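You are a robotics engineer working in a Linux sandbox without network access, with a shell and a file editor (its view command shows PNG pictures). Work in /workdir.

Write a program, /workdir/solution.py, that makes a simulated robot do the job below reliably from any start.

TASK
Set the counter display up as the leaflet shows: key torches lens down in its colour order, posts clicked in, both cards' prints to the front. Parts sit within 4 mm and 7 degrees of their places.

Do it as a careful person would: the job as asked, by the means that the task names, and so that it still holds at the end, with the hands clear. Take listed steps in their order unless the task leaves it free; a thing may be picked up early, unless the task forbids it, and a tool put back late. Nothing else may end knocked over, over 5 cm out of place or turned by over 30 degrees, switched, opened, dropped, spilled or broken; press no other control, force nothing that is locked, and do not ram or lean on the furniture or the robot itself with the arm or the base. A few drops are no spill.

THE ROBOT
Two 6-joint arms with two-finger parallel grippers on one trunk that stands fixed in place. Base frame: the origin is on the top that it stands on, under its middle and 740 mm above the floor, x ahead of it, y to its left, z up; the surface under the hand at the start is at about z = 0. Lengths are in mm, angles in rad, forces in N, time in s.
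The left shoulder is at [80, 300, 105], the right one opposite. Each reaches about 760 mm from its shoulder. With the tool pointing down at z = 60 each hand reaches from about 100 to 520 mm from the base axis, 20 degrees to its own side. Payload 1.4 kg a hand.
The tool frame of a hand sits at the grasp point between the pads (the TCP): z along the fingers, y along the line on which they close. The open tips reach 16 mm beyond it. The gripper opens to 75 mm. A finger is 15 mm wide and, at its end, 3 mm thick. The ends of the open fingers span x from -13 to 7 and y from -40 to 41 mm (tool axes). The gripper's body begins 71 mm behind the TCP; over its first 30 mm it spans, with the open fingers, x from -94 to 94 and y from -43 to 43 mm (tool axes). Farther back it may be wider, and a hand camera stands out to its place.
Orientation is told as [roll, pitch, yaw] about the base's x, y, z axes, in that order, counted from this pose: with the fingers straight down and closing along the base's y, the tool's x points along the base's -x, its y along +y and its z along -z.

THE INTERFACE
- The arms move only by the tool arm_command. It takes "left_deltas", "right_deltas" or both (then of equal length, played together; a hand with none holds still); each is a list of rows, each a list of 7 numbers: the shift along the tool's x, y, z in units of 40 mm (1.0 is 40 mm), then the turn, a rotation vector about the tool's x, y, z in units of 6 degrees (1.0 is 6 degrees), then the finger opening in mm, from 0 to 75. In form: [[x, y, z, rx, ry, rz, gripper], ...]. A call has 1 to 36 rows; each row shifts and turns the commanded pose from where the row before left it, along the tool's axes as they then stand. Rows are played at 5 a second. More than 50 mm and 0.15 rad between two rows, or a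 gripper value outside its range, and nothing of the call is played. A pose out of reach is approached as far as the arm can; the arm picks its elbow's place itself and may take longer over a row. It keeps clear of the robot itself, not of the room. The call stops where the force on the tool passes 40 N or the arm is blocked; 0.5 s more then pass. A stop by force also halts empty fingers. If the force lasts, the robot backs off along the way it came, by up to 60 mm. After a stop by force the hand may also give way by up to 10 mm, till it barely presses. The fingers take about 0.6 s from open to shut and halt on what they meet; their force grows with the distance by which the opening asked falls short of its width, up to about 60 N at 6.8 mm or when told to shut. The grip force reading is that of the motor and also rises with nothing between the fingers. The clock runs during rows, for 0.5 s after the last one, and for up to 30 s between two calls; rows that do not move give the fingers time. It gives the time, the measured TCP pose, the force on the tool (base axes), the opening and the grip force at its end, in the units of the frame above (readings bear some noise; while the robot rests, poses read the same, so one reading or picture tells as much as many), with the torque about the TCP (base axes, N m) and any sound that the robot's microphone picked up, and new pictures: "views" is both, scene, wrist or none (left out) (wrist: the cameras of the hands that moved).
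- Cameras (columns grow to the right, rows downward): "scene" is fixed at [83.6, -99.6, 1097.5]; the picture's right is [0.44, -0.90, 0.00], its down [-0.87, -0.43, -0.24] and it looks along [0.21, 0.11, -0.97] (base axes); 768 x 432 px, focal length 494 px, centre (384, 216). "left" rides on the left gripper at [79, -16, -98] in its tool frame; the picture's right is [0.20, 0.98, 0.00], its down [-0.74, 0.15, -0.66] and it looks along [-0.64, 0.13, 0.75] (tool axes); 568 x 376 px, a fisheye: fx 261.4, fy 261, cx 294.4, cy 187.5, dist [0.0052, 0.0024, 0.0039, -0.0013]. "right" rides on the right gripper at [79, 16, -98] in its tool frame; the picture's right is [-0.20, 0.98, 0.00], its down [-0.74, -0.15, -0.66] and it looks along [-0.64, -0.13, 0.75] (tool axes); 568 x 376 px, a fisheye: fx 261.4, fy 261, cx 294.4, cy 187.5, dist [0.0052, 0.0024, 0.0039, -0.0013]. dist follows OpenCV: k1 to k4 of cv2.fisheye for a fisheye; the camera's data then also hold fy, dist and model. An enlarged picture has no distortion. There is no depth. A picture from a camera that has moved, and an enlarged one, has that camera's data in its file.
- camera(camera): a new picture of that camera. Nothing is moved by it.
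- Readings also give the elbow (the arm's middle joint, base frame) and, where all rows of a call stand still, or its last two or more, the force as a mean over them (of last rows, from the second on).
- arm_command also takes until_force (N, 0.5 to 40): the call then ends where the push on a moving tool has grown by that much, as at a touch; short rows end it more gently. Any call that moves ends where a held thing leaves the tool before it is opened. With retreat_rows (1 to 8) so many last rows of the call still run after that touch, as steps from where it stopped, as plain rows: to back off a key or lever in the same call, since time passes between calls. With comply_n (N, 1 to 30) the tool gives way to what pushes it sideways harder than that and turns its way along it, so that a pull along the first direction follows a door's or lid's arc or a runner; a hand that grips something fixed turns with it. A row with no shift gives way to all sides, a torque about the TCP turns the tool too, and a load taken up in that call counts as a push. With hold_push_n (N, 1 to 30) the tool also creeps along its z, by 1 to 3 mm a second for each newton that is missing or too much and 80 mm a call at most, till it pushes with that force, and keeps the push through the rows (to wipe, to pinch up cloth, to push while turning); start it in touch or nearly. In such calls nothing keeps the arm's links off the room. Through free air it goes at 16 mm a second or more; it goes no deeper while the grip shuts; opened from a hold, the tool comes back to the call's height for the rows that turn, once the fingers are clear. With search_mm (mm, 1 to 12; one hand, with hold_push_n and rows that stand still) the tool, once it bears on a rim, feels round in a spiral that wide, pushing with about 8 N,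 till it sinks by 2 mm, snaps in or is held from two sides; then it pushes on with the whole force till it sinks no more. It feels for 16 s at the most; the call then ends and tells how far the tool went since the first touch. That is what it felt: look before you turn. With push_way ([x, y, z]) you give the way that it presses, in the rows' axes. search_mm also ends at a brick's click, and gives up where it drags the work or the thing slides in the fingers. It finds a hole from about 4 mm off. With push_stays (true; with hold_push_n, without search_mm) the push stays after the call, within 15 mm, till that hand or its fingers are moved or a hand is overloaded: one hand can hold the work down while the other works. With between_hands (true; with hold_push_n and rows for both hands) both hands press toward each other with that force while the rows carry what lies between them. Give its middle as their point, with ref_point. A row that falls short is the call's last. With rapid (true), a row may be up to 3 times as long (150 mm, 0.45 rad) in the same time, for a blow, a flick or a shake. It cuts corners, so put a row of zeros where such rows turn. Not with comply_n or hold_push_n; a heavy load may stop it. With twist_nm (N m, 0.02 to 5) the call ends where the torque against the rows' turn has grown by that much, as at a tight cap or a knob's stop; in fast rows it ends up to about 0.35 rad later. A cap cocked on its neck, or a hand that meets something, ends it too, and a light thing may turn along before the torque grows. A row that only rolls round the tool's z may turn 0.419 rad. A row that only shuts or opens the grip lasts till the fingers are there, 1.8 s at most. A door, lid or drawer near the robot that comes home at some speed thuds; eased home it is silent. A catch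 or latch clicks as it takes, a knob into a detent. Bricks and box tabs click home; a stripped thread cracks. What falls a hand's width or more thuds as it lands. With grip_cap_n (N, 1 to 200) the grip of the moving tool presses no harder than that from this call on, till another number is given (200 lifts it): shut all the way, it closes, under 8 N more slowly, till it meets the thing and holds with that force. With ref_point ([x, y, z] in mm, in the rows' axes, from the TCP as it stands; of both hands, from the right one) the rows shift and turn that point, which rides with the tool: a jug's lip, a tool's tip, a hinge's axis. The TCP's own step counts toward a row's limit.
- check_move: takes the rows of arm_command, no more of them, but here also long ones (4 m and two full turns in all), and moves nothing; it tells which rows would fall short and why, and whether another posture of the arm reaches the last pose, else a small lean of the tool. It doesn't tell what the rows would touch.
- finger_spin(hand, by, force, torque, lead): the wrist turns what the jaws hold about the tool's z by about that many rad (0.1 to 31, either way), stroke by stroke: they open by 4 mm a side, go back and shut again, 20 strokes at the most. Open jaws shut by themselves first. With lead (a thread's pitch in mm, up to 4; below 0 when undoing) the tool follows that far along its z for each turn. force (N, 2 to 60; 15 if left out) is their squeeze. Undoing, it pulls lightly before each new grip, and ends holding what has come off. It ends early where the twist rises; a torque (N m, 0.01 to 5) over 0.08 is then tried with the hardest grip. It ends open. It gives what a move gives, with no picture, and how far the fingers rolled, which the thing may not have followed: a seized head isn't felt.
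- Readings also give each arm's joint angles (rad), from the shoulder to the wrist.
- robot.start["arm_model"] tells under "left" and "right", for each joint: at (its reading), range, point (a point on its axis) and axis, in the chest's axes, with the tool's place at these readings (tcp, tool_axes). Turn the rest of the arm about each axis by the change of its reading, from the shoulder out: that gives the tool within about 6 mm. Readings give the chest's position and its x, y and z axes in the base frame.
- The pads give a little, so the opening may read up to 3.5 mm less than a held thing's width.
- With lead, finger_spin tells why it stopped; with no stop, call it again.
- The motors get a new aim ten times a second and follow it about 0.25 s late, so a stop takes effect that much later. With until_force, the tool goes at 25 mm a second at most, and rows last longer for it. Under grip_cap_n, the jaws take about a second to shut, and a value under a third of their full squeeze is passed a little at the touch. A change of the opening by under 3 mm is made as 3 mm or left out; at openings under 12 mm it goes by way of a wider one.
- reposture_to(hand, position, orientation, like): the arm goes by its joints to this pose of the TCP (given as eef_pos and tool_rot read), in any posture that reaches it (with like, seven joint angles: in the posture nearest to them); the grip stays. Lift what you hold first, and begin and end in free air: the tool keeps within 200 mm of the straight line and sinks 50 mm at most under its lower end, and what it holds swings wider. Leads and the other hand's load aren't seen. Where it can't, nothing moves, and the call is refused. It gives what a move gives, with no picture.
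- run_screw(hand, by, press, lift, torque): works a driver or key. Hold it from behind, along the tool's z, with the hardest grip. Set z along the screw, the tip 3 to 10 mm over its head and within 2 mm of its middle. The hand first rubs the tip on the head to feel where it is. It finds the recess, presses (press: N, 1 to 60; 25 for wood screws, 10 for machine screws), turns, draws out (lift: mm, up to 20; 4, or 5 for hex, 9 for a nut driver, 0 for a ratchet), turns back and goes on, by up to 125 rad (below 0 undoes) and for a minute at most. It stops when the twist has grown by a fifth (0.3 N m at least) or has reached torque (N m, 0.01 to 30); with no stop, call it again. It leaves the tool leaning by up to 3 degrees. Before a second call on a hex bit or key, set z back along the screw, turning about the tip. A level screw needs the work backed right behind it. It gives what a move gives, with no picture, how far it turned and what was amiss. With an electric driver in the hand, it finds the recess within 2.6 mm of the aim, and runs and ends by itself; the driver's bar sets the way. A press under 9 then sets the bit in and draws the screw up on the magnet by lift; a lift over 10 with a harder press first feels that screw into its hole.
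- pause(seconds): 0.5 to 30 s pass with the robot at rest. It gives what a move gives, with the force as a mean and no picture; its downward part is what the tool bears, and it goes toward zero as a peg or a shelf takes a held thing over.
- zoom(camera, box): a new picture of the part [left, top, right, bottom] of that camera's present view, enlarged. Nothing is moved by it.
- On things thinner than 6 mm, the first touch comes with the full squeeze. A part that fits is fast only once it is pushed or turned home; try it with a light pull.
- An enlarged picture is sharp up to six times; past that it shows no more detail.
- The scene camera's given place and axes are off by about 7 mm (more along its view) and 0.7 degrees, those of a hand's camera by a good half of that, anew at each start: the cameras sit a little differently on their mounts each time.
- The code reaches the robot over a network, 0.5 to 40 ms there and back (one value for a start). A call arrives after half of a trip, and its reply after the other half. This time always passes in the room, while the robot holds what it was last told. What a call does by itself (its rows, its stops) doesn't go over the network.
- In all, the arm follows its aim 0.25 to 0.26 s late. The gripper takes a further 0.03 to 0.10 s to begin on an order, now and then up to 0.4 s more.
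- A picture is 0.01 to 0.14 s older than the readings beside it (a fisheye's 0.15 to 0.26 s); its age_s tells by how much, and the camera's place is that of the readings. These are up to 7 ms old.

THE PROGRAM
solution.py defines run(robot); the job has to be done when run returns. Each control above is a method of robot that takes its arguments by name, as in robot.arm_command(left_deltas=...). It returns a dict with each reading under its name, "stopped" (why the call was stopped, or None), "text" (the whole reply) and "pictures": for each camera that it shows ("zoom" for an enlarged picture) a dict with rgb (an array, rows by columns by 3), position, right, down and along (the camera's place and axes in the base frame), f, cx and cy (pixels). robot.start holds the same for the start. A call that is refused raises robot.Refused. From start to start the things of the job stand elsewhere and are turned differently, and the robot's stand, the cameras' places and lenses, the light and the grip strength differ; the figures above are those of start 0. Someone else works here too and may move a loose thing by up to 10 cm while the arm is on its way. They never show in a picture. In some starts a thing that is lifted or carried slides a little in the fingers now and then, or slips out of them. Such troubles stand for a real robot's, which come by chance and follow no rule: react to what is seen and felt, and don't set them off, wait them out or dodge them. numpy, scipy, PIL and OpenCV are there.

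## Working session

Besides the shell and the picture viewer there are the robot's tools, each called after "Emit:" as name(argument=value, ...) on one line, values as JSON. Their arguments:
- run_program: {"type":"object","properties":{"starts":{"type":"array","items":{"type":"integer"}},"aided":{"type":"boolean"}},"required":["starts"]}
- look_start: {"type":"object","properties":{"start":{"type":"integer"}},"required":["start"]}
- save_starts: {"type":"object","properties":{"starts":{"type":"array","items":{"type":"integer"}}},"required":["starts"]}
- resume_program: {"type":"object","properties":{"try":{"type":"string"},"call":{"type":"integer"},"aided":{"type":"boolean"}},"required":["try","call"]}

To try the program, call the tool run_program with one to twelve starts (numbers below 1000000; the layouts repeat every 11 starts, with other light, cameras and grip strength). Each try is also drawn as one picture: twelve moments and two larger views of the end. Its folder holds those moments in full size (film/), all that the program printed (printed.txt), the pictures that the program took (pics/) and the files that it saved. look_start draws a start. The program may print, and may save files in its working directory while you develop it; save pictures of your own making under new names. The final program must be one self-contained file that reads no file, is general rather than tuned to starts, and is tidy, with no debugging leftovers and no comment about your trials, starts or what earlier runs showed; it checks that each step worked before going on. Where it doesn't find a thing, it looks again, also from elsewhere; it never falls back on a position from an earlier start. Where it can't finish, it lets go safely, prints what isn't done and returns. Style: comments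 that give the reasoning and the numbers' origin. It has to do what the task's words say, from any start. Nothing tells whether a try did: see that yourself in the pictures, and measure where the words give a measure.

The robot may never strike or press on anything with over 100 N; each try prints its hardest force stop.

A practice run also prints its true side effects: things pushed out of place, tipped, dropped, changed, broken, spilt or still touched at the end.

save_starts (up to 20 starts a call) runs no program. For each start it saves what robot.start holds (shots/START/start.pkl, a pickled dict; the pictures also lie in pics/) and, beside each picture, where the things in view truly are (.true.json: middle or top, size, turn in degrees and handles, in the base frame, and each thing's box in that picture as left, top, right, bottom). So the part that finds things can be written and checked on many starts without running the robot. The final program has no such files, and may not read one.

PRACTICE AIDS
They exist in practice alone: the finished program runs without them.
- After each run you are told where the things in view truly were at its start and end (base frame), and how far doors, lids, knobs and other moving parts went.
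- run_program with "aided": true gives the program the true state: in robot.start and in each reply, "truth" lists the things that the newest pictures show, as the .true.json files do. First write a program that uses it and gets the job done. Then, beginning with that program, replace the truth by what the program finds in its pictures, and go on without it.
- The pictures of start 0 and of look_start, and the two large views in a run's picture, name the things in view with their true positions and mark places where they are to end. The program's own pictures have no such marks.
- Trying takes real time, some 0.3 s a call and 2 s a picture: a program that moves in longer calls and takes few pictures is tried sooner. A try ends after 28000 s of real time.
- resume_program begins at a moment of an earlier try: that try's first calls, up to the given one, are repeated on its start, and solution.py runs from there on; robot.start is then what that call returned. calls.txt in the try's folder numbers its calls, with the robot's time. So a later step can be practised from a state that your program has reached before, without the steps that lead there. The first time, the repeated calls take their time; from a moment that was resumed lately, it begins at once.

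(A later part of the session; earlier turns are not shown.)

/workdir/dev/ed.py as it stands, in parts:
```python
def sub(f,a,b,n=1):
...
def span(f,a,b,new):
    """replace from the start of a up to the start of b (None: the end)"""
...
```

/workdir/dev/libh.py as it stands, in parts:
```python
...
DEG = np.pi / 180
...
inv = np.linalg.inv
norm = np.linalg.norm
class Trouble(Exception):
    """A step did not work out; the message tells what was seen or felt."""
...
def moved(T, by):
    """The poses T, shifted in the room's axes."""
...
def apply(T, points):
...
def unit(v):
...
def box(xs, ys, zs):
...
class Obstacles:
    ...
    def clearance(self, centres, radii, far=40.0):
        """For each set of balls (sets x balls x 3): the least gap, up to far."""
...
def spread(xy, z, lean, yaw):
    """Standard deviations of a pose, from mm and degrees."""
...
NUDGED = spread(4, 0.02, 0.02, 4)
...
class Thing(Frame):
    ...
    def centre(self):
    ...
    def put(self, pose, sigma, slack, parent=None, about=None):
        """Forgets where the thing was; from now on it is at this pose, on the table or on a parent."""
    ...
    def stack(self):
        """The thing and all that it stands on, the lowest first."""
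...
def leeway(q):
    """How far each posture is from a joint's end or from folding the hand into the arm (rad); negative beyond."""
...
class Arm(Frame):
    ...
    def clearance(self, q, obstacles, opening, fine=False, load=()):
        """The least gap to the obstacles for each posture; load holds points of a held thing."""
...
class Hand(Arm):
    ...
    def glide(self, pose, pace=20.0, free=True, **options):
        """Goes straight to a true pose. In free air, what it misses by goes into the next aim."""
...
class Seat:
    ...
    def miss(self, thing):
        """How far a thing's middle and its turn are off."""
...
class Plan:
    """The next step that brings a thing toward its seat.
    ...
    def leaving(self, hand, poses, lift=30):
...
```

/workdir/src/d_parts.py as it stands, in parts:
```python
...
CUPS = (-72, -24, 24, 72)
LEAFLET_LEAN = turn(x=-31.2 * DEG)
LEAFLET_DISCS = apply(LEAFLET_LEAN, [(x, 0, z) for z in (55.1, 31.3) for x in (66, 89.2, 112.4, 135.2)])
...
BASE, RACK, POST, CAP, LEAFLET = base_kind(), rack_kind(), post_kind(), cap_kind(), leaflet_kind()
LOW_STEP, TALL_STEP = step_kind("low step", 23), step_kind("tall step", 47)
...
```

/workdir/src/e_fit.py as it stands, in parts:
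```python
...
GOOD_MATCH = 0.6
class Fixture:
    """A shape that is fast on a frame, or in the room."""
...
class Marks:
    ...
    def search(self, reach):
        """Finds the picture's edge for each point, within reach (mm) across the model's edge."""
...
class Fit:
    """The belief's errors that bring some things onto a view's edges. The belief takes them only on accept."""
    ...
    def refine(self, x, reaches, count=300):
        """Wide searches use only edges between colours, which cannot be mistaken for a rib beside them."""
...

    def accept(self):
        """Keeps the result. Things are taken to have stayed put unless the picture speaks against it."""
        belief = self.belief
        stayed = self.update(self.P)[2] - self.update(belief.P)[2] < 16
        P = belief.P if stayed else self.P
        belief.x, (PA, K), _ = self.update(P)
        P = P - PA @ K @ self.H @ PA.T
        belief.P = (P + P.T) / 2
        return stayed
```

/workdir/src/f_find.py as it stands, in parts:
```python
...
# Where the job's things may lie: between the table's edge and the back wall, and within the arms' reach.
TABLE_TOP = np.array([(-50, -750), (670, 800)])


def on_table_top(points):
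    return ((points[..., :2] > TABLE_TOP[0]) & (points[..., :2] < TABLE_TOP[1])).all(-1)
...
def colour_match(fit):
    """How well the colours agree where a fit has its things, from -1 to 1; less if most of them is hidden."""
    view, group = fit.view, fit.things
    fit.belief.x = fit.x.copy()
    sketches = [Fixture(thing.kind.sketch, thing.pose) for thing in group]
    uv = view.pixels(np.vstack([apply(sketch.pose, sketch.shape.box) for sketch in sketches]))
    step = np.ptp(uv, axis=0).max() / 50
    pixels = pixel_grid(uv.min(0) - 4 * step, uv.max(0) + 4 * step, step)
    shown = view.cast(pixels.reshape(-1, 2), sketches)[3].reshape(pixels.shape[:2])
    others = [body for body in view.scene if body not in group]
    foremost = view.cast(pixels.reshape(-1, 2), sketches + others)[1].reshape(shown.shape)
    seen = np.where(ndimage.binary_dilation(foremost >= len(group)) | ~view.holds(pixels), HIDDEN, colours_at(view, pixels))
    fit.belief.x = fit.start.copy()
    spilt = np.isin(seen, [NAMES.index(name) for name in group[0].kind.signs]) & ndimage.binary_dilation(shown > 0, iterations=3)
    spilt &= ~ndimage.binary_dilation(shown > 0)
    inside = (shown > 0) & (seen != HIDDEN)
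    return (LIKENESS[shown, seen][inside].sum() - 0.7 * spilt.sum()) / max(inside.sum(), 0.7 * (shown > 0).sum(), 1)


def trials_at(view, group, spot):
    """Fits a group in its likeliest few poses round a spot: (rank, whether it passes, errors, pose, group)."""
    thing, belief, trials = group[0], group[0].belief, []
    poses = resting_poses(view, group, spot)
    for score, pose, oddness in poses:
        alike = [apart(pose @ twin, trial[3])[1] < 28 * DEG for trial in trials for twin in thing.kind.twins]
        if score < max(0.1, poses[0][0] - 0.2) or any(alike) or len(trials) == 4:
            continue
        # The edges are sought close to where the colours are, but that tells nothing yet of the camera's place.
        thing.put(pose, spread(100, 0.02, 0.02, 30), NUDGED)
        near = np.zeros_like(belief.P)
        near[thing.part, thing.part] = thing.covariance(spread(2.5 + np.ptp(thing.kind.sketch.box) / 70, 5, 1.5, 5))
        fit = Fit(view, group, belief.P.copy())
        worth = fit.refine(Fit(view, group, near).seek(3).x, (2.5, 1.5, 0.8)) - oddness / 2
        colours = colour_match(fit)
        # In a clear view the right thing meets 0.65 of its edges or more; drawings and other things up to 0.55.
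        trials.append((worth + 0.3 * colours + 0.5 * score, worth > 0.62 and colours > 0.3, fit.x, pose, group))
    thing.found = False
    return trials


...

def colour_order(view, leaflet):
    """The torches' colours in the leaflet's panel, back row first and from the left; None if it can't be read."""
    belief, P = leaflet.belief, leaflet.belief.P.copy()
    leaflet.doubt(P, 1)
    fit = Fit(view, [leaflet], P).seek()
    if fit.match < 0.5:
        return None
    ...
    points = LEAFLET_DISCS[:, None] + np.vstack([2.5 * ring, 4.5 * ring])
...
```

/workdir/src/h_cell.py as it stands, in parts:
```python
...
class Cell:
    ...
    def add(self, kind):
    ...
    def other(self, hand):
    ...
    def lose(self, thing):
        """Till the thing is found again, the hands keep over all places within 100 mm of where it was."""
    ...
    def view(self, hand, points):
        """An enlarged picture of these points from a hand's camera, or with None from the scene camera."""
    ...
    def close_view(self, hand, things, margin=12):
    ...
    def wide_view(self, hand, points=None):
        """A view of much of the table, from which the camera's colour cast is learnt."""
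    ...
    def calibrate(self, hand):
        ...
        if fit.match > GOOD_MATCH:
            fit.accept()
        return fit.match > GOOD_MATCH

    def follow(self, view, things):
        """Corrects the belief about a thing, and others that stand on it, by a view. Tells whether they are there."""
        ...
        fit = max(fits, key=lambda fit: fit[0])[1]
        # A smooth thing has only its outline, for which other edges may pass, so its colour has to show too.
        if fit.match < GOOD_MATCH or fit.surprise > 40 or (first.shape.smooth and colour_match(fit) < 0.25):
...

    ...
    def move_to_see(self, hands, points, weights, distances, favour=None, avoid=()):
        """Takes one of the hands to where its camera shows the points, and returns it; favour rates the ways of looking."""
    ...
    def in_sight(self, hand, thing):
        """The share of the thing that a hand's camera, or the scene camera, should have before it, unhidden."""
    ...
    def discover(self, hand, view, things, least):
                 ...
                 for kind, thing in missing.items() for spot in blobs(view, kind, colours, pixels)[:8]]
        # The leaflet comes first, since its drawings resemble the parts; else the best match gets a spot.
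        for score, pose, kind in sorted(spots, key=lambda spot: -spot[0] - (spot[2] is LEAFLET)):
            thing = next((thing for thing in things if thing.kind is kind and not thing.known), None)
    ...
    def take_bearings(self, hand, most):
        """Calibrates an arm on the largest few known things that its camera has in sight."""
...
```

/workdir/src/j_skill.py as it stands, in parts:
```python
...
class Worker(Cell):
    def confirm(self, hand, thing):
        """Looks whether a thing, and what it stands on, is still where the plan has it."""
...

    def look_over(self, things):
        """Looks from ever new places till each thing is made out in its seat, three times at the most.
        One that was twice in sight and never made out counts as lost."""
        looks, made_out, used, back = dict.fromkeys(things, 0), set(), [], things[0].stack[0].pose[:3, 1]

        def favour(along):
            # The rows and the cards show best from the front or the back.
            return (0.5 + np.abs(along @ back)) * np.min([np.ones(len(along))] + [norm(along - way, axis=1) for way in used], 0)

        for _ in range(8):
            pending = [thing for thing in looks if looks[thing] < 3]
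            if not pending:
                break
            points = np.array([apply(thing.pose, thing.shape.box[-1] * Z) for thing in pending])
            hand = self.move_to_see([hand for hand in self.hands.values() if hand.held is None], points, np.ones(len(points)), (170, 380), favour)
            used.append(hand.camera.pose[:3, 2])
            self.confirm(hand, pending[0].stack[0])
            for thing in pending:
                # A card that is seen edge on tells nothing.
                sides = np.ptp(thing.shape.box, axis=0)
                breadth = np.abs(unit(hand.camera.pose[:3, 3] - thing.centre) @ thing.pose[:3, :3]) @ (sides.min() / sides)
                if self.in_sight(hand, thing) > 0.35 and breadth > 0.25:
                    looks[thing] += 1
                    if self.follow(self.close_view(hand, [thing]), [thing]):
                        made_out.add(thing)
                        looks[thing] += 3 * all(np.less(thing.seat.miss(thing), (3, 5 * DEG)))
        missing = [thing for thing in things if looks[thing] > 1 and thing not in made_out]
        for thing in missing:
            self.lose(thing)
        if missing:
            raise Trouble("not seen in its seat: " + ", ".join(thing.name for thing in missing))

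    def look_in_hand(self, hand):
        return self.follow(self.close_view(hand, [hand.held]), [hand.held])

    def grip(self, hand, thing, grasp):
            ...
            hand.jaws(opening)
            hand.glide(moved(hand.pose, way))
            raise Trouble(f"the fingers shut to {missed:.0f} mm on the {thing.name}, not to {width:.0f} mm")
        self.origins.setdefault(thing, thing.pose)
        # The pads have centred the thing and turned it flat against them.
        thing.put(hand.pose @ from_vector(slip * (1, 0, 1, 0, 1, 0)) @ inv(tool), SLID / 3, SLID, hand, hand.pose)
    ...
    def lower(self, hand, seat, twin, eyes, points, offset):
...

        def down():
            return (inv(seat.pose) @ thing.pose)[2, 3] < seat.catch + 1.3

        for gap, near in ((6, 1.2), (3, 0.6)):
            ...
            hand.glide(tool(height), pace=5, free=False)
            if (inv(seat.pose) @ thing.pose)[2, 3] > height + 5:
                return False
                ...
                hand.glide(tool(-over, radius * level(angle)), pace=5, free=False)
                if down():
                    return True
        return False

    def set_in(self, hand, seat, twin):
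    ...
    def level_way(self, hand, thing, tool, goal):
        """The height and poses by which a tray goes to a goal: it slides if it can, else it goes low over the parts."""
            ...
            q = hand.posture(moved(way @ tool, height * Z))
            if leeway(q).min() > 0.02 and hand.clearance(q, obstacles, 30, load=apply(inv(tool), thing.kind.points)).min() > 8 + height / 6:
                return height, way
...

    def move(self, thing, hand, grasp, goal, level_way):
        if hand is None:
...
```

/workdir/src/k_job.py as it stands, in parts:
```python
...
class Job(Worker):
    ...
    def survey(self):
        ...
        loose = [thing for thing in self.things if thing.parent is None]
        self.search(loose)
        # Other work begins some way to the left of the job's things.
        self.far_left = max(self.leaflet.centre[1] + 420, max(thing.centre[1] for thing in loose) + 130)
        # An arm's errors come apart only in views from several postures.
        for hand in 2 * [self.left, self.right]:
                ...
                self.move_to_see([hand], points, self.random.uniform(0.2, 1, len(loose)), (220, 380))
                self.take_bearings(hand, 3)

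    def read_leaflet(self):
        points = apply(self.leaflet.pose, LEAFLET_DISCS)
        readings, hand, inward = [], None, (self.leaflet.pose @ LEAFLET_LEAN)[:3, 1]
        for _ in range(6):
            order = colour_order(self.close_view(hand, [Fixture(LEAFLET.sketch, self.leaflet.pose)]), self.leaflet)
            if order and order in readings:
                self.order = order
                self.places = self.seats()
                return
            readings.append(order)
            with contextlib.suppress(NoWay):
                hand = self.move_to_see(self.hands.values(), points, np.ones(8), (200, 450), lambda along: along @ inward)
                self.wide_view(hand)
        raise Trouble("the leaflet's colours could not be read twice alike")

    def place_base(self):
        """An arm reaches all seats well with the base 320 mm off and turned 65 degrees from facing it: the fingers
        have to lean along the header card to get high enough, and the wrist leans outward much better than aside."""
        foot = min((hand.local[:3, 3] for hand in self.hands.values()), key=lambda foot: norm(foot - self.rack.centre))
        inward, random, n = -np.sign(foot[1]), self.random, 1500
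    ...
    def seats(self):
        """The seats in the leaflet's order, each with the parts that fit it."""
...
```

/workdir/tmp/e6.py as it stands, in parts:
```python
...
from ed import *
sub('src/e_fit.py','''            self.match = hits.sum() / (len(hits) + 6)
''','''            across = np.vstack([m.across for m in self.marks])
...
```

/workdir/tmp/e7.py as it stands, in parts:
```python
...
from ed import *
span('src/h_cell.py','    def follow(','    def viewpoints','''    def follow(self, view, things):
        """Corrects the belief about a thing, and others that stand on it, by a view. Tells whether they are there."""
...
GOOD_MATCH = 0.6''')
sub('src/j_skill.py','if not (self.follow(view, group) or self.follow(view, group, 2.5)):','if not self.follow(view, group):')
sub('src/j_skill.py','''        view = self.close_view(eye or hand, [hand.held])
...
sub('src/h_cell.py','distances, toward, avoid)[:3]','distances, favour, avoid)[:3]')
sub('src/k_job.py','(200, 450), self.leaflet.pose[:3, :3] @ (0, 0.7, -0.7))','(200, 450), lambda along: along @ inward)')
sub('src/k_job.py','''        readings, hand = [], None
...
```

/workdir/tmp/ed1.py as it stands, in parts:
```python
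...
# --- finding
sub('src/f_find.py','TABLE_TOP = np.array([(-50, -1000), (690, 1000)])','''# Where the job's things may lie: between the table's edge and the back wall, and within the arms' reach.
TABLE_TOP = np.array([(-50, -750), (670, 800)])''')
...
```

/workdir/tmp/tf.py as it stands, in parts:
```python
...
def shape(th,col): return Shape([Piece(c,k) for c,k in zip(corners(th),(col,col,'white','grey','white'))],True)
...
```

```bash
cd /workdir && cat src/g_hand.py
```

```text
# ----------------------------------------------------------------------------
# Moving a hand
# ----------------------------------------------------------------------------
def pose_in(reply, side):
    T = shift(*reply[side + "_eef_pos"])
    T[:3, :3] = Rotation.from_euler("xyz", reply[side + "_tool_rot"]).as_matrix()
    return T @ POINTING_DOWN


def camera_in(picture):
    T = shift(*picture["position"])
    T[:3, :3] = Rotation.from_matrix(np.array([picture["right"], picture["down"], picture["along"]]).T).as_matrix()
    return T


def straight(A, B, pace, swing=0.12):
    """Poses from A to B, at most pace mm and swing rad apart."""
    distance, angle = apart(A, B)
    n = int(np.ceil(max(distance / pace, angle / swing, 1)))
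    return [between(A, B, (k + 1) / n) for k in range(n)]


def released(width):
    """The opening that lets go: 4 mm a side, less for a card, which has the torches close behind it."""
    return np.minimum(width + np.minimum(width + 2, 8), 75)


class Hand(Arm):
    """An arm with its controls. It keeps the commanded pose, since rows count from there."""

    # A joint comes to rest this far behind its command (rad); measured on stairs of small steps.
    FRICTION = np.array([0.002, 0.0035, 0.002, 0.004, 0.0045, 0.0045])
    # The joints' springs (N m/rad), from the torques read while pressing.
    STIFFNESS = np.array([80, 80, 80, 10, 10, 10])
    # Points whose travel stands for that of the whole hand.
    OUTLIERS = np.array([(0, 0, 0), (90, 0, -100), (-90, 0, -100), (-44, 0, -200)], float)

    def __init__(self, cell, side, start):
        foot = np.add(start["chest position"], start["arm_model"][side]["point"][0])
        super().__init__(cell.belief, side, shift(*foot[:2].round()))
        self.cell, self.aim, self.ordered = cell, pose_in(start, side), 75.0
        self.droop, self.held_width, self.failures, self.refusals = np.zeros(6), 0.0, 0, []
        # Drawn back and raised, the left arm also turned away from the work.
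        self.rest = np.array([0.5 if side == "left" else 0.0, -0.65, 1.8, 1.25, 0, 0])
        self.take(start)

    def take(self, reply):
        self.read(pose_in(reply, self.side))
        self.opening = reply[self.side + "_gripper_width"]

    def bodies(self):
        """What the cameras see of the arm; the fingers come first."""
        fingers = [Fixture(shape, shift(y=side * self.opening / 2), self) for side, shape in zip((1, -1), FINGER_SHAPES)]
        return fingers + [Fixture(shape, np.eye(4), self) for shape in (WRIST_SHAPE, CAMERA_SHAPES[self.side])] + [
            Fixture(shape, self.frames()[k]) for k, shape in LINK_SHAPES.items()]

    def load(self):
        return () if self.held is None else apply(self.held.local, self.held.kind.points)

    def grasp(self):
        """The present hold, told like one of a kind's grasps."""
        return inv(self.held.local), self.held_width, released(self.held_width), 0.0

    def emptied(self):
        return self.opening < max(self.held_width - 8, 0.4 * self.held_width)

    def command(self, poses, opening=None, **options):
        """Plays poses, given as the motors read them. Returns the last reply."""
        self.ordered = self.ordered if opening is None else float(np.clip(opening, 0, 75))
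        for first in range(0, len(poses), 36):
            part = poses[first:first + 36]
            steps = [to_vector(inv(a) @ b) for a, b in zip([self.aim] + part, part)]
            rows = [[*map(float, d[:3] / 40), *map(float, d[3:] / (6 * DEG)), self.ordered] for d in steps]
            reply = self.cell.call("arm_command", **{self.side + "_deltas": rows}, **options)
            short = "out of reach" in reply["text"]
            if short:
                self.refusals.append(joint_angles(inv(self.home) @ part[-1]))
            # After a stop, a row that fell short or a call that feels its way, the command is where the tool is.
            gave = reply["stopped"] or short or "hold_push_n" in options
            self.aim = self.reading(self.q) if gave else part[-1]
            if self.held is not None and self.emptied():
                raise Trouble(f"the {self.held.name} has left the {self.side} hand")
            if short or (reply["stopped"] and "until_force" not in options):
                raise Trouble(f"the {self.side} arm stopped short: {reply['stopped'] or 'out of reach'}")
        return reply

    def jaws(self, opening, squeeze=200):
        """Opens to that width, or shuts with that force."""
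        self.command([self.aim] * 2, opening, grip_cap_n=squeeze)

    def aim_at(self, pose):
        """The command under which the tool comes to rest at this true pose, and the posture there."""
        q = self.posture(pose)
        if leeway(q) < -0.02:
            raise NoWay(f"the {self.side} arm cannot reach a pose")
        lead = self.droop + self.FRICTION * np.tanh((q - self.q) / 0.004)
        return self.reading(np.clip(q + lead, LOWEST, HIGHEST)), q

    def glide(self, pose, pace=20.0, free=True, **options):
        """Goes straight to a true pose. In free air, what it misses by goes into the next aim."""
        aim, q = self.aim_at(pose)
        reply = self.command(straight(self.aim, aim, pace), **options)
        if free:
            self.droop = np.clip(self.droop + 0.6 * (q - self.q), -0.06, 0.06)
        return reply

    def pressing(self, q, point, force):
        """The command under which the hand, in the postures q, presses straight down at a point: each joint is
        told just so far beyond. A command that merely lay lower would also push sideways, enough to tip the display."""
        levers = [np.cross(T[..., :3, joint[1]], point - T[..., :3, 3])[..., 2] for T, joint in zip(self.frames_at(q), JOINTS)]
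        return q - force * np.stack(levers, -1) / 1000 / self.STIFFNESS

    def strength(self, q, point):
        """The hardest such push (N). The robot takes an arm for blocked that is some 140 mm or 0.5 rad behind its command."""
        forces = np.arange(2, 47, 4)
        aims = np.array([self.pressing(q, point, force) for force in forces])
        lag = inv(self.reading(q)) @ self.reading(aims)
        able = (norm(lag[..., :3, 3], axis=-1) < 135) & (np.trace(lag, axis1=-2, axis2=-1) > 2 + 2 * np.cos(0.5)) & (leeway(aims) > -0.03)
        return forces[np.maximum(able.cumprod(0).sum(0) - 1, 0)]

    def press(self, q, point, force):
        aim = self.reading(np.clip(self.pressing(q, point, force) + self.droop, LOWEST, HIGHEST))
        self.command(straight(self.aim, aim, 8) + [aim] * 2)

    def trace(self, postures):
        """Goes slowly through postures that lie close together."""
        poses = [self.aim]
        for pose in self.reading(np.clip(postures + self.droop, LOWEST, HIGHEST)):
            poses += straight(poses[-1], pose, 15, 0.08)
        self.command(poses[1:])

    def settle(self, pose, near, point=(0, 0, 0), axis=Z, tries=5):
        """Goes to a pose till a point of the tool is that near to its place, and twice as near across an axis."""
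        for _ in range(tries):
            miss = apply(self.pose, point) - apply(pose, point)
            along = miss @ axis
            if norm(miss - along * axis) < near and abs(along) < 2 * near and apart(self.pose, pose)[1] < 0.015 * near:
                return
            self.glide(pose)

    def strides(self, a, b):
        """How far the hand goes (mm) between postures."""
        points = [apply(joint_frames(q)[6], self.OUTLIERS) for q in (a, b)]
        return norm(points[0] - points[1], axis=-1).max(-1)

    def route(self, goal, obstacles, opening, margin=18.0):
        """Postures from here to the goal that keep the margin: the shortest way over a net of trial postures."""
        ends, load = np.array([self.q, goal]), self.load()
        at_ends = self.clearance(ends, obstacles, opening, load=load)

        def spare(q):
            # Close to an end the way needs little more room than the end itself has.
            needed = np.min([0.8 * min(gap, 1.25 * gap) - 1 + 0.2 * self.strides(q, end) for gap, end in zip(at_ends, ends)], 0)
            return np.minimum(self.clearance(q, obstacles, opening, load=load) - np.minimum(needed, margin),
                              leeway(q) - min(leeway(ends).min() - 0.01, 0.03))

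        def leg(a, b):
            return np.linspace(a, b, 3 + int(np.abs(b - a) @ (500, 500, 400, 250, 200, 100) / 20))

        if spare(leg(*ends)).min() > 0:
            return ends
        random, tools = self.cell.random, self.frames_at(ends)[6]
        raised = [moved(T, way * d) for T in tools for way in (Z, -T[:3, 2]) for d in (15, 35, 60, 100, 150)]
        raised = self.posture(np.array(raised))
        for count in (40, 100, 250):
            along = np.clip(random.uniform(-0.3, 1.3, (6 * count, 1)), 0, 1)
            nodes = ends[0] + along * (goal - ends[0]) + random.normal(size=(6 * count, 6)) * random.uniform(0.05, 0.6, (6 * count, 1))
            nodes = np.vstack([raised, nodes])
            nodes = nodes[leeway(nodes) > 0.02]
            nodes = np.vstack([ends, nodes[spare(nodes) > 0][:count]])
            lengths = norm((nodes[:, None] - nodes) * (1, 1, 1, 0.7, 0.7, 0.4), axis=2) + 0.05
            clear = set()
            for _ in range(4 * count):
                total, before = dijkstra(lengths, indices=0, return_predecessors=True)
                if not np.isfinite(total[1]):
                    break
                way = [1]
                while way[0]:
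                    way.insert(0, before[way[0]])
                for a, b in zip(way, way[1:]):
                    if (a, b) not in clear and spare(leg(nodes[a], nodes[b])).min() <= 0:
                        lengths[a, b] = lengths[b, a] = np.inf
                        break
                    clear.add((a, b))
                else:
                    return nodes[way]
        raise NoWay(f"no free way for the {self.side} arm")

    def make_room(self, postures, opening):
        """Parks the other arm if it is idle and in the way of these postures."""
        other = self.cell.other(self)
        if other.held is None and np.abs(other.q - other.rest).max() > 0.1:
            if self.clearance(postures, Obstacles(other.blocks(), -np.inf), opening, load=self.load()).min() < 30:
                other.park()

    def travel(self, goal, opening=None):
        """Goes to a posture round all that is known, more slowly where there is little room."""
        widest = max(opening or 0, self.opening)
        if goal is not self.rest:
            self.make_room(np.linspace(self.q, goal, 20), widest)
        obstacles = self.cell.obstacles(self, transit=True)
        way, poses = self.route(goal, obstacles, widest), []
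        for a, b in zip(way, way[1:]):
            q = np.linspace(a, b, 60)
            tools = self.reading(q)
            pace = np.clip(self.clearance(q[1:], obstacles, widest, load=self.load()) + 10, 15, 45)
            swing = Rotation.from_matrix(np.swapaxes(tools[1:, :3, :3], 1, 2) @ tools[:-1, :3, :3]).magnitude()
            rows = np.maximum.reduce([self.strides(q[1:], q[:-1]) / pace, swing / 0.13, np.full(59, np.abs(b - a).max() / 59 / 0.16)])
            rows = np.r_[0, np.cumsum(rows)] + 1e-9 * np.arange(60)
            # Half a row at each end of a leg eases the start and keeps the late arm from cutting the corner.
            at = np.linspace(0, rows[-1], 2 * int(np.ceil(rows[-1])) + 1)
            t = np.interp(np.r_[at[1::2], rows[-1]], rows, np.linspace(0, 1, 60))
            poses += list(self.reading(a + t[:, None] * (b - a)))
        self.command(straight(self.aim, poses[0], 20) + poses[1:], opening)
        self.droop = np.clip(goal - self.q - self.FRICTION * np.tanh((goal - way[-2]) / 0.004), -0.06, 0.06) * 0.7

    def park(self):
        self.travel(self.rest)

    def rise(self):
        """From the start straight up over the posts' height; the wrist gets that high only when it leans."""
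        self.glide(shift(*self.pose[:2, 3], 210) @ turn(z=self.q[0]) @ turn(y=-20 * DEG) @ POINTING_DOWN)

    def way_out(self, tool, opening):
        """The freest straight way (a vector) on which the open fingers come to a grasp or leave it."""
        self.make_room(self.posture(tool[None]), opening)
        obstacles, back = self.cell.obstacles(self), tool[:3, :3] @ FINGER_BACK
        # Straight back or up is best; else any way will do that keeps the fingers in their planes.
        ways = [back, Z, -tool[:3, 2], unit(Z - tool[:3, 2])] + [(tool @ turn(y=a * DEG))[:3, 2] for a in range(0, 360, 30)]
        options = []
        for (k, way), length in itertools.product(enumerate(ways), (28, 50)):
            q = self.posture(moved(tool, np.outer(np.linspace(0.15, 1, 7), way * length)))
            spare = leeway(q).min()
            if spare > min(0.01, leeway(self.posture(tool))):
                gaps = self.clearance(q, obstacles, opening, True)
                worth = min(gaps.min(), 3) * 2 + min(gaps[-1], 10) / 2 + min(gaps[-1], 25) / 8 + min(spare, 0.1) * 30 + length / 25
                options.append((worth - 1.5 * (k > 3), way * length))
        worth, way = max(options, key=lambda option: option[0], default=(-np.inf, None))
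        if worth < -20:
            raise NoWay(f"the {self.side} arm has no way in or out")
        return way

    def back_out(self):
        """Draws the open fingers back, farther if they are still beside something."""
        for _ in range(3):
            self.glide(moved(self.pose, self.way_out(self.pose, self.opening)), pace=10)
            if self.clearance(self.q[None], self.cell.obstacles(self), self.opening, True)[0] > 6:
                return
```

```bash
cd /workdir && cat dev/hooks.py dev/x_all.py dev/ed.py dev/snap.py dev/st.py dev/build.py dev/mk.py; cat tmp/c1.py
```

```text
"""dev-only instrumentation, appended to the sources in practice runs"""
import builtins,pickle,time,sys,os,traceback
import warnings;warnings.filterwarnings('ignore',message='Gimbal')
np.set_printoptions(precision=2,suppress=True,linewidth=220)
class Dev:
    n=0;calls=0;t=0;log=None;t0=time.time();truth=None;view=None;cell=None
def note(*a):
    if Dev.log is None: Dev.log=open('log.txt','w')
    Dev.log.write('[%d c%d %.0fs] '%(Dev.n,Dev.calls,time.time()-Dev.t0)+' '.join(str(v) for v in a)+'\n');Dev.log.flush()
def brief(T): return '(%.0f %.0f %.0f | %s)'%(*T[:3,3],' '.join('%.0f'%v for v in Rotation.from_matrix(T[:3,:3]).as_euler('xyz',degrees=True)))
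class Wrapped:
    def __init__(s,robot): s.r=robot;s.start=robot.start;s.Refused=robot.Refused;Dev.truth=robot.start.get('truth');RESUME or pickle.dump(robot.start,open('start.pkl','wb'))
    def __getattr__(s,name):
        def f(**k):
            if time.time()-Dev.t0>3000: raise SystemError('too long')
            Dev.calls+=1;r=getattr(s.r,name)(**k);Dev.truth=r.get('truth') or Dev.truth
            if name=='zoom': Dev.picture=r['pictures']['zoom'];Dev.cam=k['camera']
            else:
                Dev.reply={a:b for a,b in r.items() if a not in('pictures','truth')}
                extra=[l for l in r['text'].split('\n') if not l.startswith(('time','left_','right_','chest','left joints','right joints'))]
                if extra or r['stopped']: note('  >>',name,r['stopped'],extra)
            return r
        return f
def overlay(view,marks,x=None):
    b=view.camera.belief;x0=b.x
    if x is not None: b.x=x
    im=getattr(view,'im',None)
    if im is None: im=np.clip(view.rgb[:,:,::-1]*1.15,0,255).astype(np.uint8)
    for m in marks:
        for p,o in zip(m.projection()[0],m.agreement()): cv2.circle(im,tuple(np.round(p*16).astype(int).clip(-99999,99999)),14,(0,255,0) if o else (0,0,255),-1,cv2.LINE_AA,4)
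    b.x=x0;view.im=im;return im
_vi=View.__init__
def _view_init(s,*a):
    _vi(s,*a);Dev.n+=1;s.n=Dev.n;Dev.view=s
View.__init__=_view_init
def snapshot(name=None):
    c=Dev.cell;os.makedirs('snap',exist_ok=True)
    d=dict(x=c.belief.x,P=c.belief.P.astype(np.float64),picture={k:v for k,v in Dev.picture.items() if k!='rgb'},png=cv2.imencode('.png',Dev.picture['rgb'])[1],cam=Dev.cam,truth=Dev.truth,
      things=[(t.name,t.found,t.home,t.slack,None if t.parent is None else (t.parent.side if isinstance(t.parent,Arm) else c.things.index(t.parent))) for t in c.things],
      hands={k:(h.q,h.levers,h.opening,h.camera.home,h.aim,None if h.held is None else c.things.index(h.held)) for k,h in c.hands.items()},scene=c.scene_camera.home,wall=c.side_wall,far_left=c.far_left,tints=c.tints)
    pickle.dump(d,open('snap/%s.pkl'%(name or '%03d'%Dev.n),'wb'))
_cv=Cell.view
def _cell_view(s,*a,**k):
    v=_cv(s,*a,**k);Dev.cell=s;snapshot();return v
Cell.view=_cell_view
_seek=Fit.seek
def _fit_seek(s,*a,**k):
    r=_seek(s,*a,**k)
    if not getattr(Dev,'quiet',False):
        os.makedirs('look',exist_ok=True);im=overlay(s.view,s.marks,s.x);cv2.imwrite('look/%03d.jpg'%s.view.n,im)
        b=s.belief;before=[inv(s.view.camera.pose)@t.pose for t in s.things];x0=b.x;b.x=s.x;after=[inv(s.view.camera.pose)@t.pose for t in s.things];b.x=x0
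        note('  fit',Dev.cam,getattr(s.things[0],'name','finger')+'+'*(len(s.things)-1),'match %.2f surprise %.0f n %d'%(s.match,s.surprise,sum(map(len,s.marks))),'moved',' '.join('%.1f/%.1f'%(apart(p,q)[0],apart(p,q)[1]/DEG) for p,q in zip(before[:1],after)))
    return r
Fit.seek=_fit_seek
_rec=recognise
def recognise(view,groups,spot):
    Dev.quiet=True
    try: _rec(view,groups,spot)
    finally: Dev.quiet=False
    group=([g for g in groups if g[0].found]+groups)[0];r=group[0].found
    f=Fit(view,group,view.camera.belief.P);f.refine(f.start,(.8,));os.makedirs('look',exist_ok=True);cv2.imwrite('look/%03d.jpg'%view.n,overlay(view,f.marks,f.x))
    note('  rec',Dev.cam,group[0].name,spot.round(),r,'match %.2f colour %.2f'%(f.match,colour_match(f)) if r else '',brief(group[0].pose) if r else '');return r
TRUE={'base':'display base','post':'display post','cap':'post cap'}
def versus(t):
    n='key torch' if 'torch' in t.name else TRUE.get(t.name,t.name);c=[x for x in Dev.truth or [] if x['name']==n]
    if not c: return ''
    x=min(c,key=lambda x:norm(x['centre']-t.centre));y=np.arctan2(t.pose[1,0],t.pose[0,0])/DEG
    return 'vs truth %s'%(t.centre-x['centre']).round(1)+('' if 'torch' in n else ' yaw %.1f tilt %s'%((y-x['yaw']+180)%360-180,x['tilt']))

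def _named():
    G=globals();N={}
    for k,v in G.items():
        if isinstance(v,type) and v.__module__==Belief.__module__: N['class',k]=v
    for v in list(G.values())+list(TORCHES.values()):
        if isinstance(v,Kind): N['kind',v.name]=v;N['shape',v.name]=v.shape
    return N
def save(name=None):
    c=Dev.cell;os.makedirs('state',exist_ok=True);ids={id(v):k for k,v in _named().items()};ids[id(c.robot)]=('robot',)
    class P(pickle.Pickler):
        def persistent_id(s,o): return ids.get(id(o))
    with open('state/%s.pkl'%(name or Dev.calls),'wb') as f: P(f).dump((c,Dev.n,Dev.calls,Dev.truth))
def restore(robot,path):
    N=_named();N['robot',]=robot
    class U(pickle.Unpickler):
        def persistent_load(s,k): return N[tuple(k)]
    c,Dev.n,Dev.calls,Dev.truth=U(open(path,'rb')).load();Dev.cell=c;return c

_pr=Hand.press
def _press(s,posture,point,force):
    r=_pr(s,posture,point,force);note('    press',force,'F',Dev.reply[s.side+'_contact_force'],'moved',(s.pose[:3,3]-s.frames_at(posture)[6][:3,3]).round(1),'open',s.opening);return r
Hand.press=_press

def traced(cls,names):
    for name in names:
        def wrap(f,name=name):
            def g(s,*a,**k):
                def show(v): return v.side if isinstance(v,Arm) else v.name if isinstance(v,Thing) else ''
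                note('>',name,*filter(None,map(show,(s,)+a)))
                try: r=f(s,*a,**k)
                except Trouble as e: note('<',name,'TROUBLE',e);raise
                if name in('lower',): note('<',name,r)
                return r
            return g
        setattr(cls,name,wrap(getattr(cls,name)))
traced(Worker,['take','grip','set_in','hand_over','lay_down','move','clear_away','lower','let_go','second_eye','press_home','press_anew']);traced(Hand,['park'])
_ns=Plan.next_step
def _next(s,seat,*a,**k):
    r=_ns(s,seat,*a,**k);note('PLAN',s.thing.name,r[0].side,r[1],'cost %.1f'%s.cost,'at',brief(s.thing.pose),brief(r[2][0]) if r[1]=='take' else '');return r
Plan.next_step=_next
_gl=Hand.glide
def _glide(s,pose,*a,**k):
    r=_gl(s,pose,*a,**k);d=to_vector(inv(pose)@s.pose);note('    glide',s.side,brief(pose),'miss',(s.pose[:3,3]-pose[:3,3]).round(1),'%.1f'%(norm(d[3:])/DEG),'F',r[s.side+'_contact_force'],'open',s.opening);return r
Hand.glide=_glide
_br=Worker.bring
def _bring(s,thing,seat):
    _br(s,thing,seat);d,a=seat.miss(thing);note('DONE',thing.name,'miss %.1f %.1f'%(d,a/DEG),versus(thing))
Worker.bring=_bring
for _n in('take','set_in','hand_over','lay_down'):
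    def _w(f):
        def g(s,*a,**k):
            r=f(s,*a,**k);save();note('STATE',Dev.calls);return r
        return g
    setattr(Worker,_n,_w(getattr(Worker,_n)))

_fo=Cell.follow
def _follow(s,view,things):
    r=_fo(s,view,things)
    if not r: note('  UNSEEN',things[0].name)
    return r
Cell.follow=_follow

def print(*a,**k):
    if a and str(a[0]).endswith('trying again'): note('SAY',*a)
    else: builtins.print(*a,**k)
_run=run
_init=Job.__init__
def _job_init(s,r): _init(s,r);Dev.cell=s
Job.__init__=_job_init
traced(Job,['survey','read_leaflet','place_base','complete','draw_rack_near','return_rack','withdraw']);traced(Worker,['look_over','put_all_down']);traced(Cell,['lose'])
def dump():
    for t in Dev.cell.things: note(t.name,t.known,brief(t.pose),versus(t))
_pb=Job.place_base
def _place_base(s):
    note(s.order);dump();save();note('STATE',Dev.calls);_pb(s);save();note('STATE',Dev.calls)
Job.place_base=_place_base
def run(robot):
    w=Wrapped(robot)
    try:
        if RESUME:
            c=restore(w,RESUME)
            if not any(t.seat and t.parent is not c.rack for t in c.things) and not any(h.held for h in c.hands.values()): c.place_base()
            for k in STAGES: c.fill(*c.places[k])
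            if STAGES[-1]==15: c.complete(c.places);c.return_rack();c.withdraw();print(c.undone(c.places))
        else: _run(w)
    except Exception: note(traceback.format_exc());print('exception')
    finally:
        dump();save('end')
        c=Dev.cell
        print('real %.0f s;'%(time.time()-Dev.t0),'misses',' '.join('%.1f/%.0f'%(s.miss(p)[0],s.miss(p)[1]/DEG) for s,ps in c.places for p in ps if p.seat is s))
def sub(f,a,b,n=1):
    f=f if f.startswith('/') else '/workdir/'+f
    s=open(f).read();assert a in s,(f,a);open(f,'w').write(s.replace(a,b,n))
def span(f,a,b,new):
    """replace from the start of a up to the start of b (None: the end)"""
    f=f if f.startswith('/') else '/workdir/'+f
    s=open(f).read();i=s.index(a);j=len(s) if b is None else s.index(b,i);open(f,'w').write(s[:i]+new+s[j:])
"""load a snapshot of the belief with its picture"""
import sys,os,re,pickle;sys.path.insert(0,'/workdir/dev')
import libh as L
from libh import *
from fake import Fake
def kinds(): 
    K={}
    for v in list(vars(L).values())+list(L.TORCHES.values()):
        if isinstance(v,L.Kind): K[v.name]=v
    return K
def load(path):
    d=pickle.load(open(path,'rb'));run=os.path.dirname(os.path.dirname(os.path.abspath(path)))
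    f=run+'/start.pkl'
    if not os.path.exists(f): f='/workdir/shots/%s/start.pkl'%run.split('start')[-1]
    r=Fake(f,L);c=Cell(r);K=kinds();Dev.cell=c;Dev.truth=d['truth']
    for name,found,home,slack,parent in d['things']:
        t=c.add(K[name]);t.found,t.home,t.slack=found,home,slack
    for t,(*_,parent) in zip(c.things,d['things']): t.parent=c.hands[parent] if isinstance(parent,str) else None if parent is None else c.things[parent]
    if len(d['x'])<len(c.belief.x):
        keep=np.r_[0:c.left.lens.part.start,c.right.lens.part.stop:len(c.belief.x)];x=c.belief.x.copy();P=c.belief.P.copy();x[keep]=d['x'];P[np.ix_(keep,keep)]=d['P'];d['x'],d['P']=x,P
    c.belief.x,c.belief.P=d['x'],d['P'];c.scene_camera.home=d['scene'];c.side_wall=d['wall'];c.far_left=d.get('far_left');c.tints=d.get('tints',{})
    for k,(q,lev,op,cam,aim,held) in d['hands'].items():
        h=c.hands[k];h.q,h.levers,h.opening,h.camera.home,h.aim=q,lev,op,cam,aim;h.held=None if held is None else c.things[held]
        r.T[k]=h.reading(q);r.g[k]=op
    pic=dict(d['picture'],rgb=cv2.imdecode(d['png'],1));Dev.picture=pic;Dev.cam=d['cam']
    return c,View(pic,c.scene_camera if d['cam']=='scene' else c.hands[d['cam']].lens,c.bodies(),c.tints.get(d['cam'],0.))
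def true_pose(name,k=0):
    t=[t for t in Dev.truth if t['name']==name][k];return shift(*t['centre'][:2],t['foot_top_z'][0])@turn(z=t['yaw']*DEG)
"""load a saved state of a practice run"""
import sys,os;sys.path.insert(0,'/workdir/dev')
import libh as L
from libh import *
from fake import Fake
def state(run,name):
    d='/workdir/runs/%s'%run
    return L.restore(Fake(d+'/start.pkl',L),'%s/state/%s.pkl'%(d,name))
import glob,sys
def source(skip=()):
    return '\n\n'.join(open(f).read() for f in sorted(glob.glob('/workdir/src/*.py')) if f.split('/')[-1][0] not in skip)
if __name__=='__main__':
    open(sys.argv[1] if len(sys.argv)>1 else '/workdir/dev/lib.py','w').write(source())
"""python3 dev/mk.py STAGES [RESUME]: writes solution.py = sources + hooks + dev/x_all.py"""
import sys;sys.path.insert(0,'/workdir/dev')
from build import source
s=source();open('/workdir/dev/lib.py','w').write(s)
h=open('/workdir/dev/hooks.py').read()
open('/workdir/dev/libh.py','w').write(s+'\n\n'+h)
a=sys.argv[1:]
head='STAGES=list(%s)\nRESUME=%r\n'%(a[0] if a else 'range(16)','/workdir/runs/%s/state/%s.pkl'%(a[1],a[2]) if len(a)>1 else None)
open('/workdir/solution.py','w').write(s+'\n\n'+h+'\n\n'+head+open('/workdir/dev/x_all.py').read())
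import sys;sys.path.insert(0,'/workdir/dev')
from snap import *
Dev.quiet=True
run=sys.argv[1];ims=[]
for n in sys.argv[3:]:
    c,v=load('/workdir/runs/%s/snap/%03d.pkl'%(run,int(n)))
    t=min([t for t in c.things if sys.argv[2] in t.name and t.known],key=lambda t:norm(v.pixels(t.centre)-v.size/2)-1000*isinstance(t.parent,Arm))
    P=c.belief.P.copy();t.doubt(P,1);f=Fit(v,[t],P).seek();print(n,f.match,colour_match(f),v.tint)
    px=pixel_grid((0,0),v.size-1,1);col=colours_at(v,px);ims+=[v.rgb[:,:,::-1],np.array(list(COLOURS.values()),np.uint8)[col][:,:,::-1]]
from tile import tile
tile(ims,4,w=450)
```

```bash
cd /workdir && cp -r src keep/src_w11a && cat > tmp/e20.py <<'EOF'
import sys;sys.path.insert(0,'/workdir/dev')
from ed import *
# A
sub('src/e_fit.py','''    def accept(self):
        """Keeps the result. Things are taken to have stayed put unless the picture speaks against it."""
        belief = self.belief
''','''    def accept(self, trust=1.0):
        """Keeps the result. Things are taken to have stayed put unless the picture speaks against it."""
        belief, self.H, self.pull = self.belief, trust * self.H, trust * self.pull
''')
span('src/f_find.py','''        thing.put(pose, spread(100, 0.02, 0.02, 30), NUDGED)
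        fit = Fit(view, group, thing.belief.P)''','''def colour_order''','''        drawn = thing.kind is LEAFLET
        thing.put(pose, spread(100, 0.02, 0.02, 30), spread(8, 6, 1, 3) if drawn else NUDGED)
        fit = Fit(view, group, thing.belief.P)
        fit.refine(x, (0.8,))
        fit.accept(LEAFLET_TRUST if drawn else 1)


''')
sub('src/f_find.py','''TABLE_TOP = np.array([(-50, -750), (670, 800)])
''','''TABLE_TOP = np.array([(-50, -750), (670, 800)])
# The leaflet's drawing is not known exactly enough to calibrate a camera by it; so it counts as good to 2 or 3 mm.
LEAFLET_TRUST = 0.002
''')
sub('src/f_find.py','''    belief.x = fit.start
    shares''','''    fit.accept(LEAFLET_TRUST)
    shares''')
span('src/k_job.py','''    def read_leaflet(self):''','''    def place_base''','''    def read_leaflet(self):
        readings, hand = [], None
        for attempt in range(12):
            order = colour_order(self.close_view(hand, [Fixture(LEAFLET.sketch, self.leaflet.pose)], 25), self.leaflet)
            if order and order in readings:
                self.order = order
                self.places = self.seats()
                return
            readings.append(order)
            if attempt % 4 == 3:
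                self.lose(self.leaflet)
                self.search([self.leaflet])
            points, inward = apply(self.leaflet.pose, LEAFLET_DISCS), (self.leaflet.pose @ LEAFLET_LEAN)[:3, 1]
            with contextlib.suppress(NoWay):
                hand = self.move_to_see(self.hands.values(), points, np.ones(8), (200, 450), lambda along: along @ inward)
                self.wide_view(hand)
        raise Trouble("the leaflet's colours could not be read twice alike")

''')
# B, F
span('src/h_cell.py','''        # A smooth thing has only its outline, for which''','''        fit.accept()
        view.anchored''','''        # A step that is taken to lie one cup along from where it is still meets two thirds of its edges.
        if first.kind in (LOW_STEP, TALL_STEP) and first.seat is None and fit.match < 0.86:
            along, pitch = np.arange(len(fit.x)) == first.part.start, CUPS[1] - CUPS[0]
            rivals = [Fit(view, things, fit.P + np.diag(along * pitch ** 2)) for _ in range(2)]
            for rival, by in zip(rivals, (pitch, -pitch)):
                rival.refine(fit.x + along * by, (4, 2.5, 1.5, 0.8))
            fit = max([fit] + rivals, key=lambda rival: rival.match + 0.08 * (rival is fit))
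        # A smooth thing has only its outline, for part of which other edges may pass, so its colour has to show too.
        if fit.match < GOOD_MATCH or fit.surprise > 40 or (first.shape.smooth and fit.match < 0.85 and colour_match(fit) < 0.25):
            return False
''')
sub('src/j_skill.py','''                if down():
                    return True
        return False
''','''                if sunk() < seat.catch + 1.3:
                    return True
        # What has passed the mouth this far has met the bottom, and was believed a little too high.
        return sunk() < seat.catch + min(4, 0.3 * seat.depth)
''')
sub('src/j_skill.py','''        def down():
            return (inv(seat.pose) @ thing.pose)[2, 3] < seat.catch + 1.3
''','''        def left():
            return (inv(seat.pose) @ thing.pose)[2, 3]
''')
sub('src/j_skill.py','if (inv(seat.pose) @ thing.pose)[2, 3] > height + 5:','if left() > height + 5:')
sub('src/j_skill.py','sunk()','left()',2)
# C
span('src/j_skill.py','''    def look_over(self, things):''','''    def look_in_hand''','''    def look_over(self, things):
        """Looks from ever new places till each thing is made out where it should be, three times at the most.
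        One that was twice in sight and never made out counts as lost."""
        looks, made_out, used = dict.fromkeys(things, 0), set(), []

        def favour(along):
            # The display's rows and the cards show best from the front or the back.
            frontal = np.abs(along @ things[0].stack[0].pose[:3, 1]) if things[0].seat else 0.5
            return (0.5 + frontal) * np.min([np.ones(len(along))] + [norm(along - way, axis=1) for way in used], 0)

        for _ in range(8):
            pending = [thing for thing in looks if looks[thing] < 3]
            if not pending:
                break
            points = np.array([apply(thing.pose, thing.shape.box[-1] * Z) for thing in pending])
            hand = self.move_to_see([hand for hand in self.hands.values() if hand.held is None], points, np.ones(len(points)), (170, 380), favour)
            used.append(hand.camera.pose[:3, 2])
            if things[0].seat:
                self.confirm(hand, things[0].stack[0])
            for thing in pending:
                # A card that is seen edge on tells nothing, nor does a part that is far off.
                sides, sight = np.ptp(thing.shape.box, axis=0), hand.camera.pose[:3, 3] - thing.centre
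                breadth = np.abs(unit(sight) @ thing.pose[:3, :3]) @ (sides.min() / sides)
                if self.in_sight(hand, thing) > 0.35 and breadth > 0.25 and norm(sight) < 520:
                    looks[thing] += 1
                    if self.follow(self.close_view(hand, [thing]), [thing]):
                        made_out.add(thing)
                        looks[thing] += 3 * (thing.seat is None or all(np.less(thing.seat.miss(thing), (3, 5 * DEG))))
        missing = [thing for thing in things if looks[thing] > 1 and thing not in made_out]
        for thing in missing:
            self.lose(thing)
        if missing:
            raise Trouble("not seen in its place: " + ", ".join(thing.name for thing in missing))

''')
sub('src/j_skill.py','''            hand.glide(moved(hand.pose, way))
            raise Trouble(f"the fingers shut''','''            hand.glide(moved(hand.pose, way))
            if self.other(hand).held is not thing:
                self.look_over([thing])
            raise Trouble(f"the fingers shut''')
sub('src/k_job.py','''        self.search(loose)
        # Other work begins some way to the left of the job's things.
        self.far_left = max(self.leaflet.centre[1] + 420, max(thing.centre[1] for thing in loose) + 130)
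''','''        unsure = self.torches + self.caps
        self.find_all(loose)
''')
sub('src/k_job.py','''                self.take_bearings(hand, 3)
''','''                self.take_bearings(hand, 3)
        # A print may pass for a small part when it is seen from one place, but hardly from a second one.
        for _ in range(3):
            with contextlib.suppress(Trouble):
                self.look_over(unsure)
            unsure = [thing for thing in unsure if not thing.known]
            self.find_all(loose)

    def find_all(self, things):
        self.search(things)
        # Other work begins some way to the left of the job's things.
        self.far_left = max(self.leaflet.centre[1] + 420, max(thing.centre[1] for thing in things) + 130)
''')
sub('src/h_cell.py','''        # The leaflet comes first, since its drawings resemble the parts; else the best match gets a spot.
        for score, pose, kind in sorted(spots, key=lambda spot: -spot[0] - (spot[2] is LEAFLET)):''','''        # The leaflet and the rack come first, since their prints resemble the parts; else the best match gets a spot.
        for score, pose, kind in sorted(spots, key=lambda spot: -spot[0] - (spot[2] in (LEAFLET, RACK))):''')
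# E
span('src/j_skill.py','''            if leeway(q).min() > 0.02 and hand.clearance''','''    def move(self, thing''','''            if leeway(q).min() > 0.02:
                gaps, ramp = hand.clearance(q, obstacles, 30, load=apply(inv(tool), thing.kind.points)), np.arange(25) / 2 - 1
                # Close to an end the way needs no more room than the end itself has.
                if (gaps > np.clip(np.minimum(gaps[0] + ramp, gaps[-1] + ramp[::-1]), 3 + height / 6, 8 + height / 6)).all():
                    return height, way
        return None

    def best_move(self, thing, poses, costs):
        """The cheapest move to one of these poses: (cost, hand, grasp, goal, level way or None)."""
        plan, best = Plan(self, thing, 0.7 * self.setbacks), (np.inf, None, None, None, None)
        poses, costs = poses[np.isfinite(costs)], costs[np.isfinite(costs)]
        for hand in self.hands.values():
            picking = plan.picking(hand)
            plan.costs[hand][np.isinf(picking)] = np.inf
            total, barred = picking + plan.leaving(hand, poses) + costs[:, None], np.zeros(len(picking))
            for _ in range(min(60, np.isfinite(total).sum())):
                # A grasp whose ways turn out to be barred gives place to the others.
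                k, g = np.unravel_index((total + 0.2 * barred).argmin(), total.shape)
                cost, total[k, g] = total[k, g], np.inf
                if cost >= best[0]:
                    break
                if thing.kind not in (BASE, RACK):
                    best = (cost, hand, plan.grasps[g], poses[k], None)
                elif (way := self.level_way(hand, thing, plan.tools[g], poses[k])) and cost + way[0] / 50 < best[0]:
                    best = (cost + way[0] / 50, hand, plan.grasps[g], poses[k], way)
                barred[g] += 1
        return best

''')
EOF
python3 tmp/e20.py && grep -n "whim\|troubles" src/*.py
```

```text
src/i_plan.py:43:    def __init__(self, cell, thing, whim=0.0, without=()):
src/i_plan.py:44:        self.cell, self.thing, self.whim = cell, thing, whim
src/i_plan.py:55:            self.costs[hand] = np.where(gaps > 1, costs + whim * cell.random.random(len(costs)), np.inf)
src/i_plan.py:73:        return result + self.whim * self.cell.random.random((len(result), 1))
src/j_skill.py:211:    def press_anew(self, thing, whim):
src/j_skill.py:213:        plan, seat = Plan(self, thing, whim), thing.seat
src/j_skill.py:262:        troubles = 0
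src/j_skill.py:273:                hand, step, *details = Plan(self, thing, 0.7 * troubles).next_step(seat)
src/j_skill.py:279:                troubles += 1
src/j_skill.py:281:                if troubles > 10:
```

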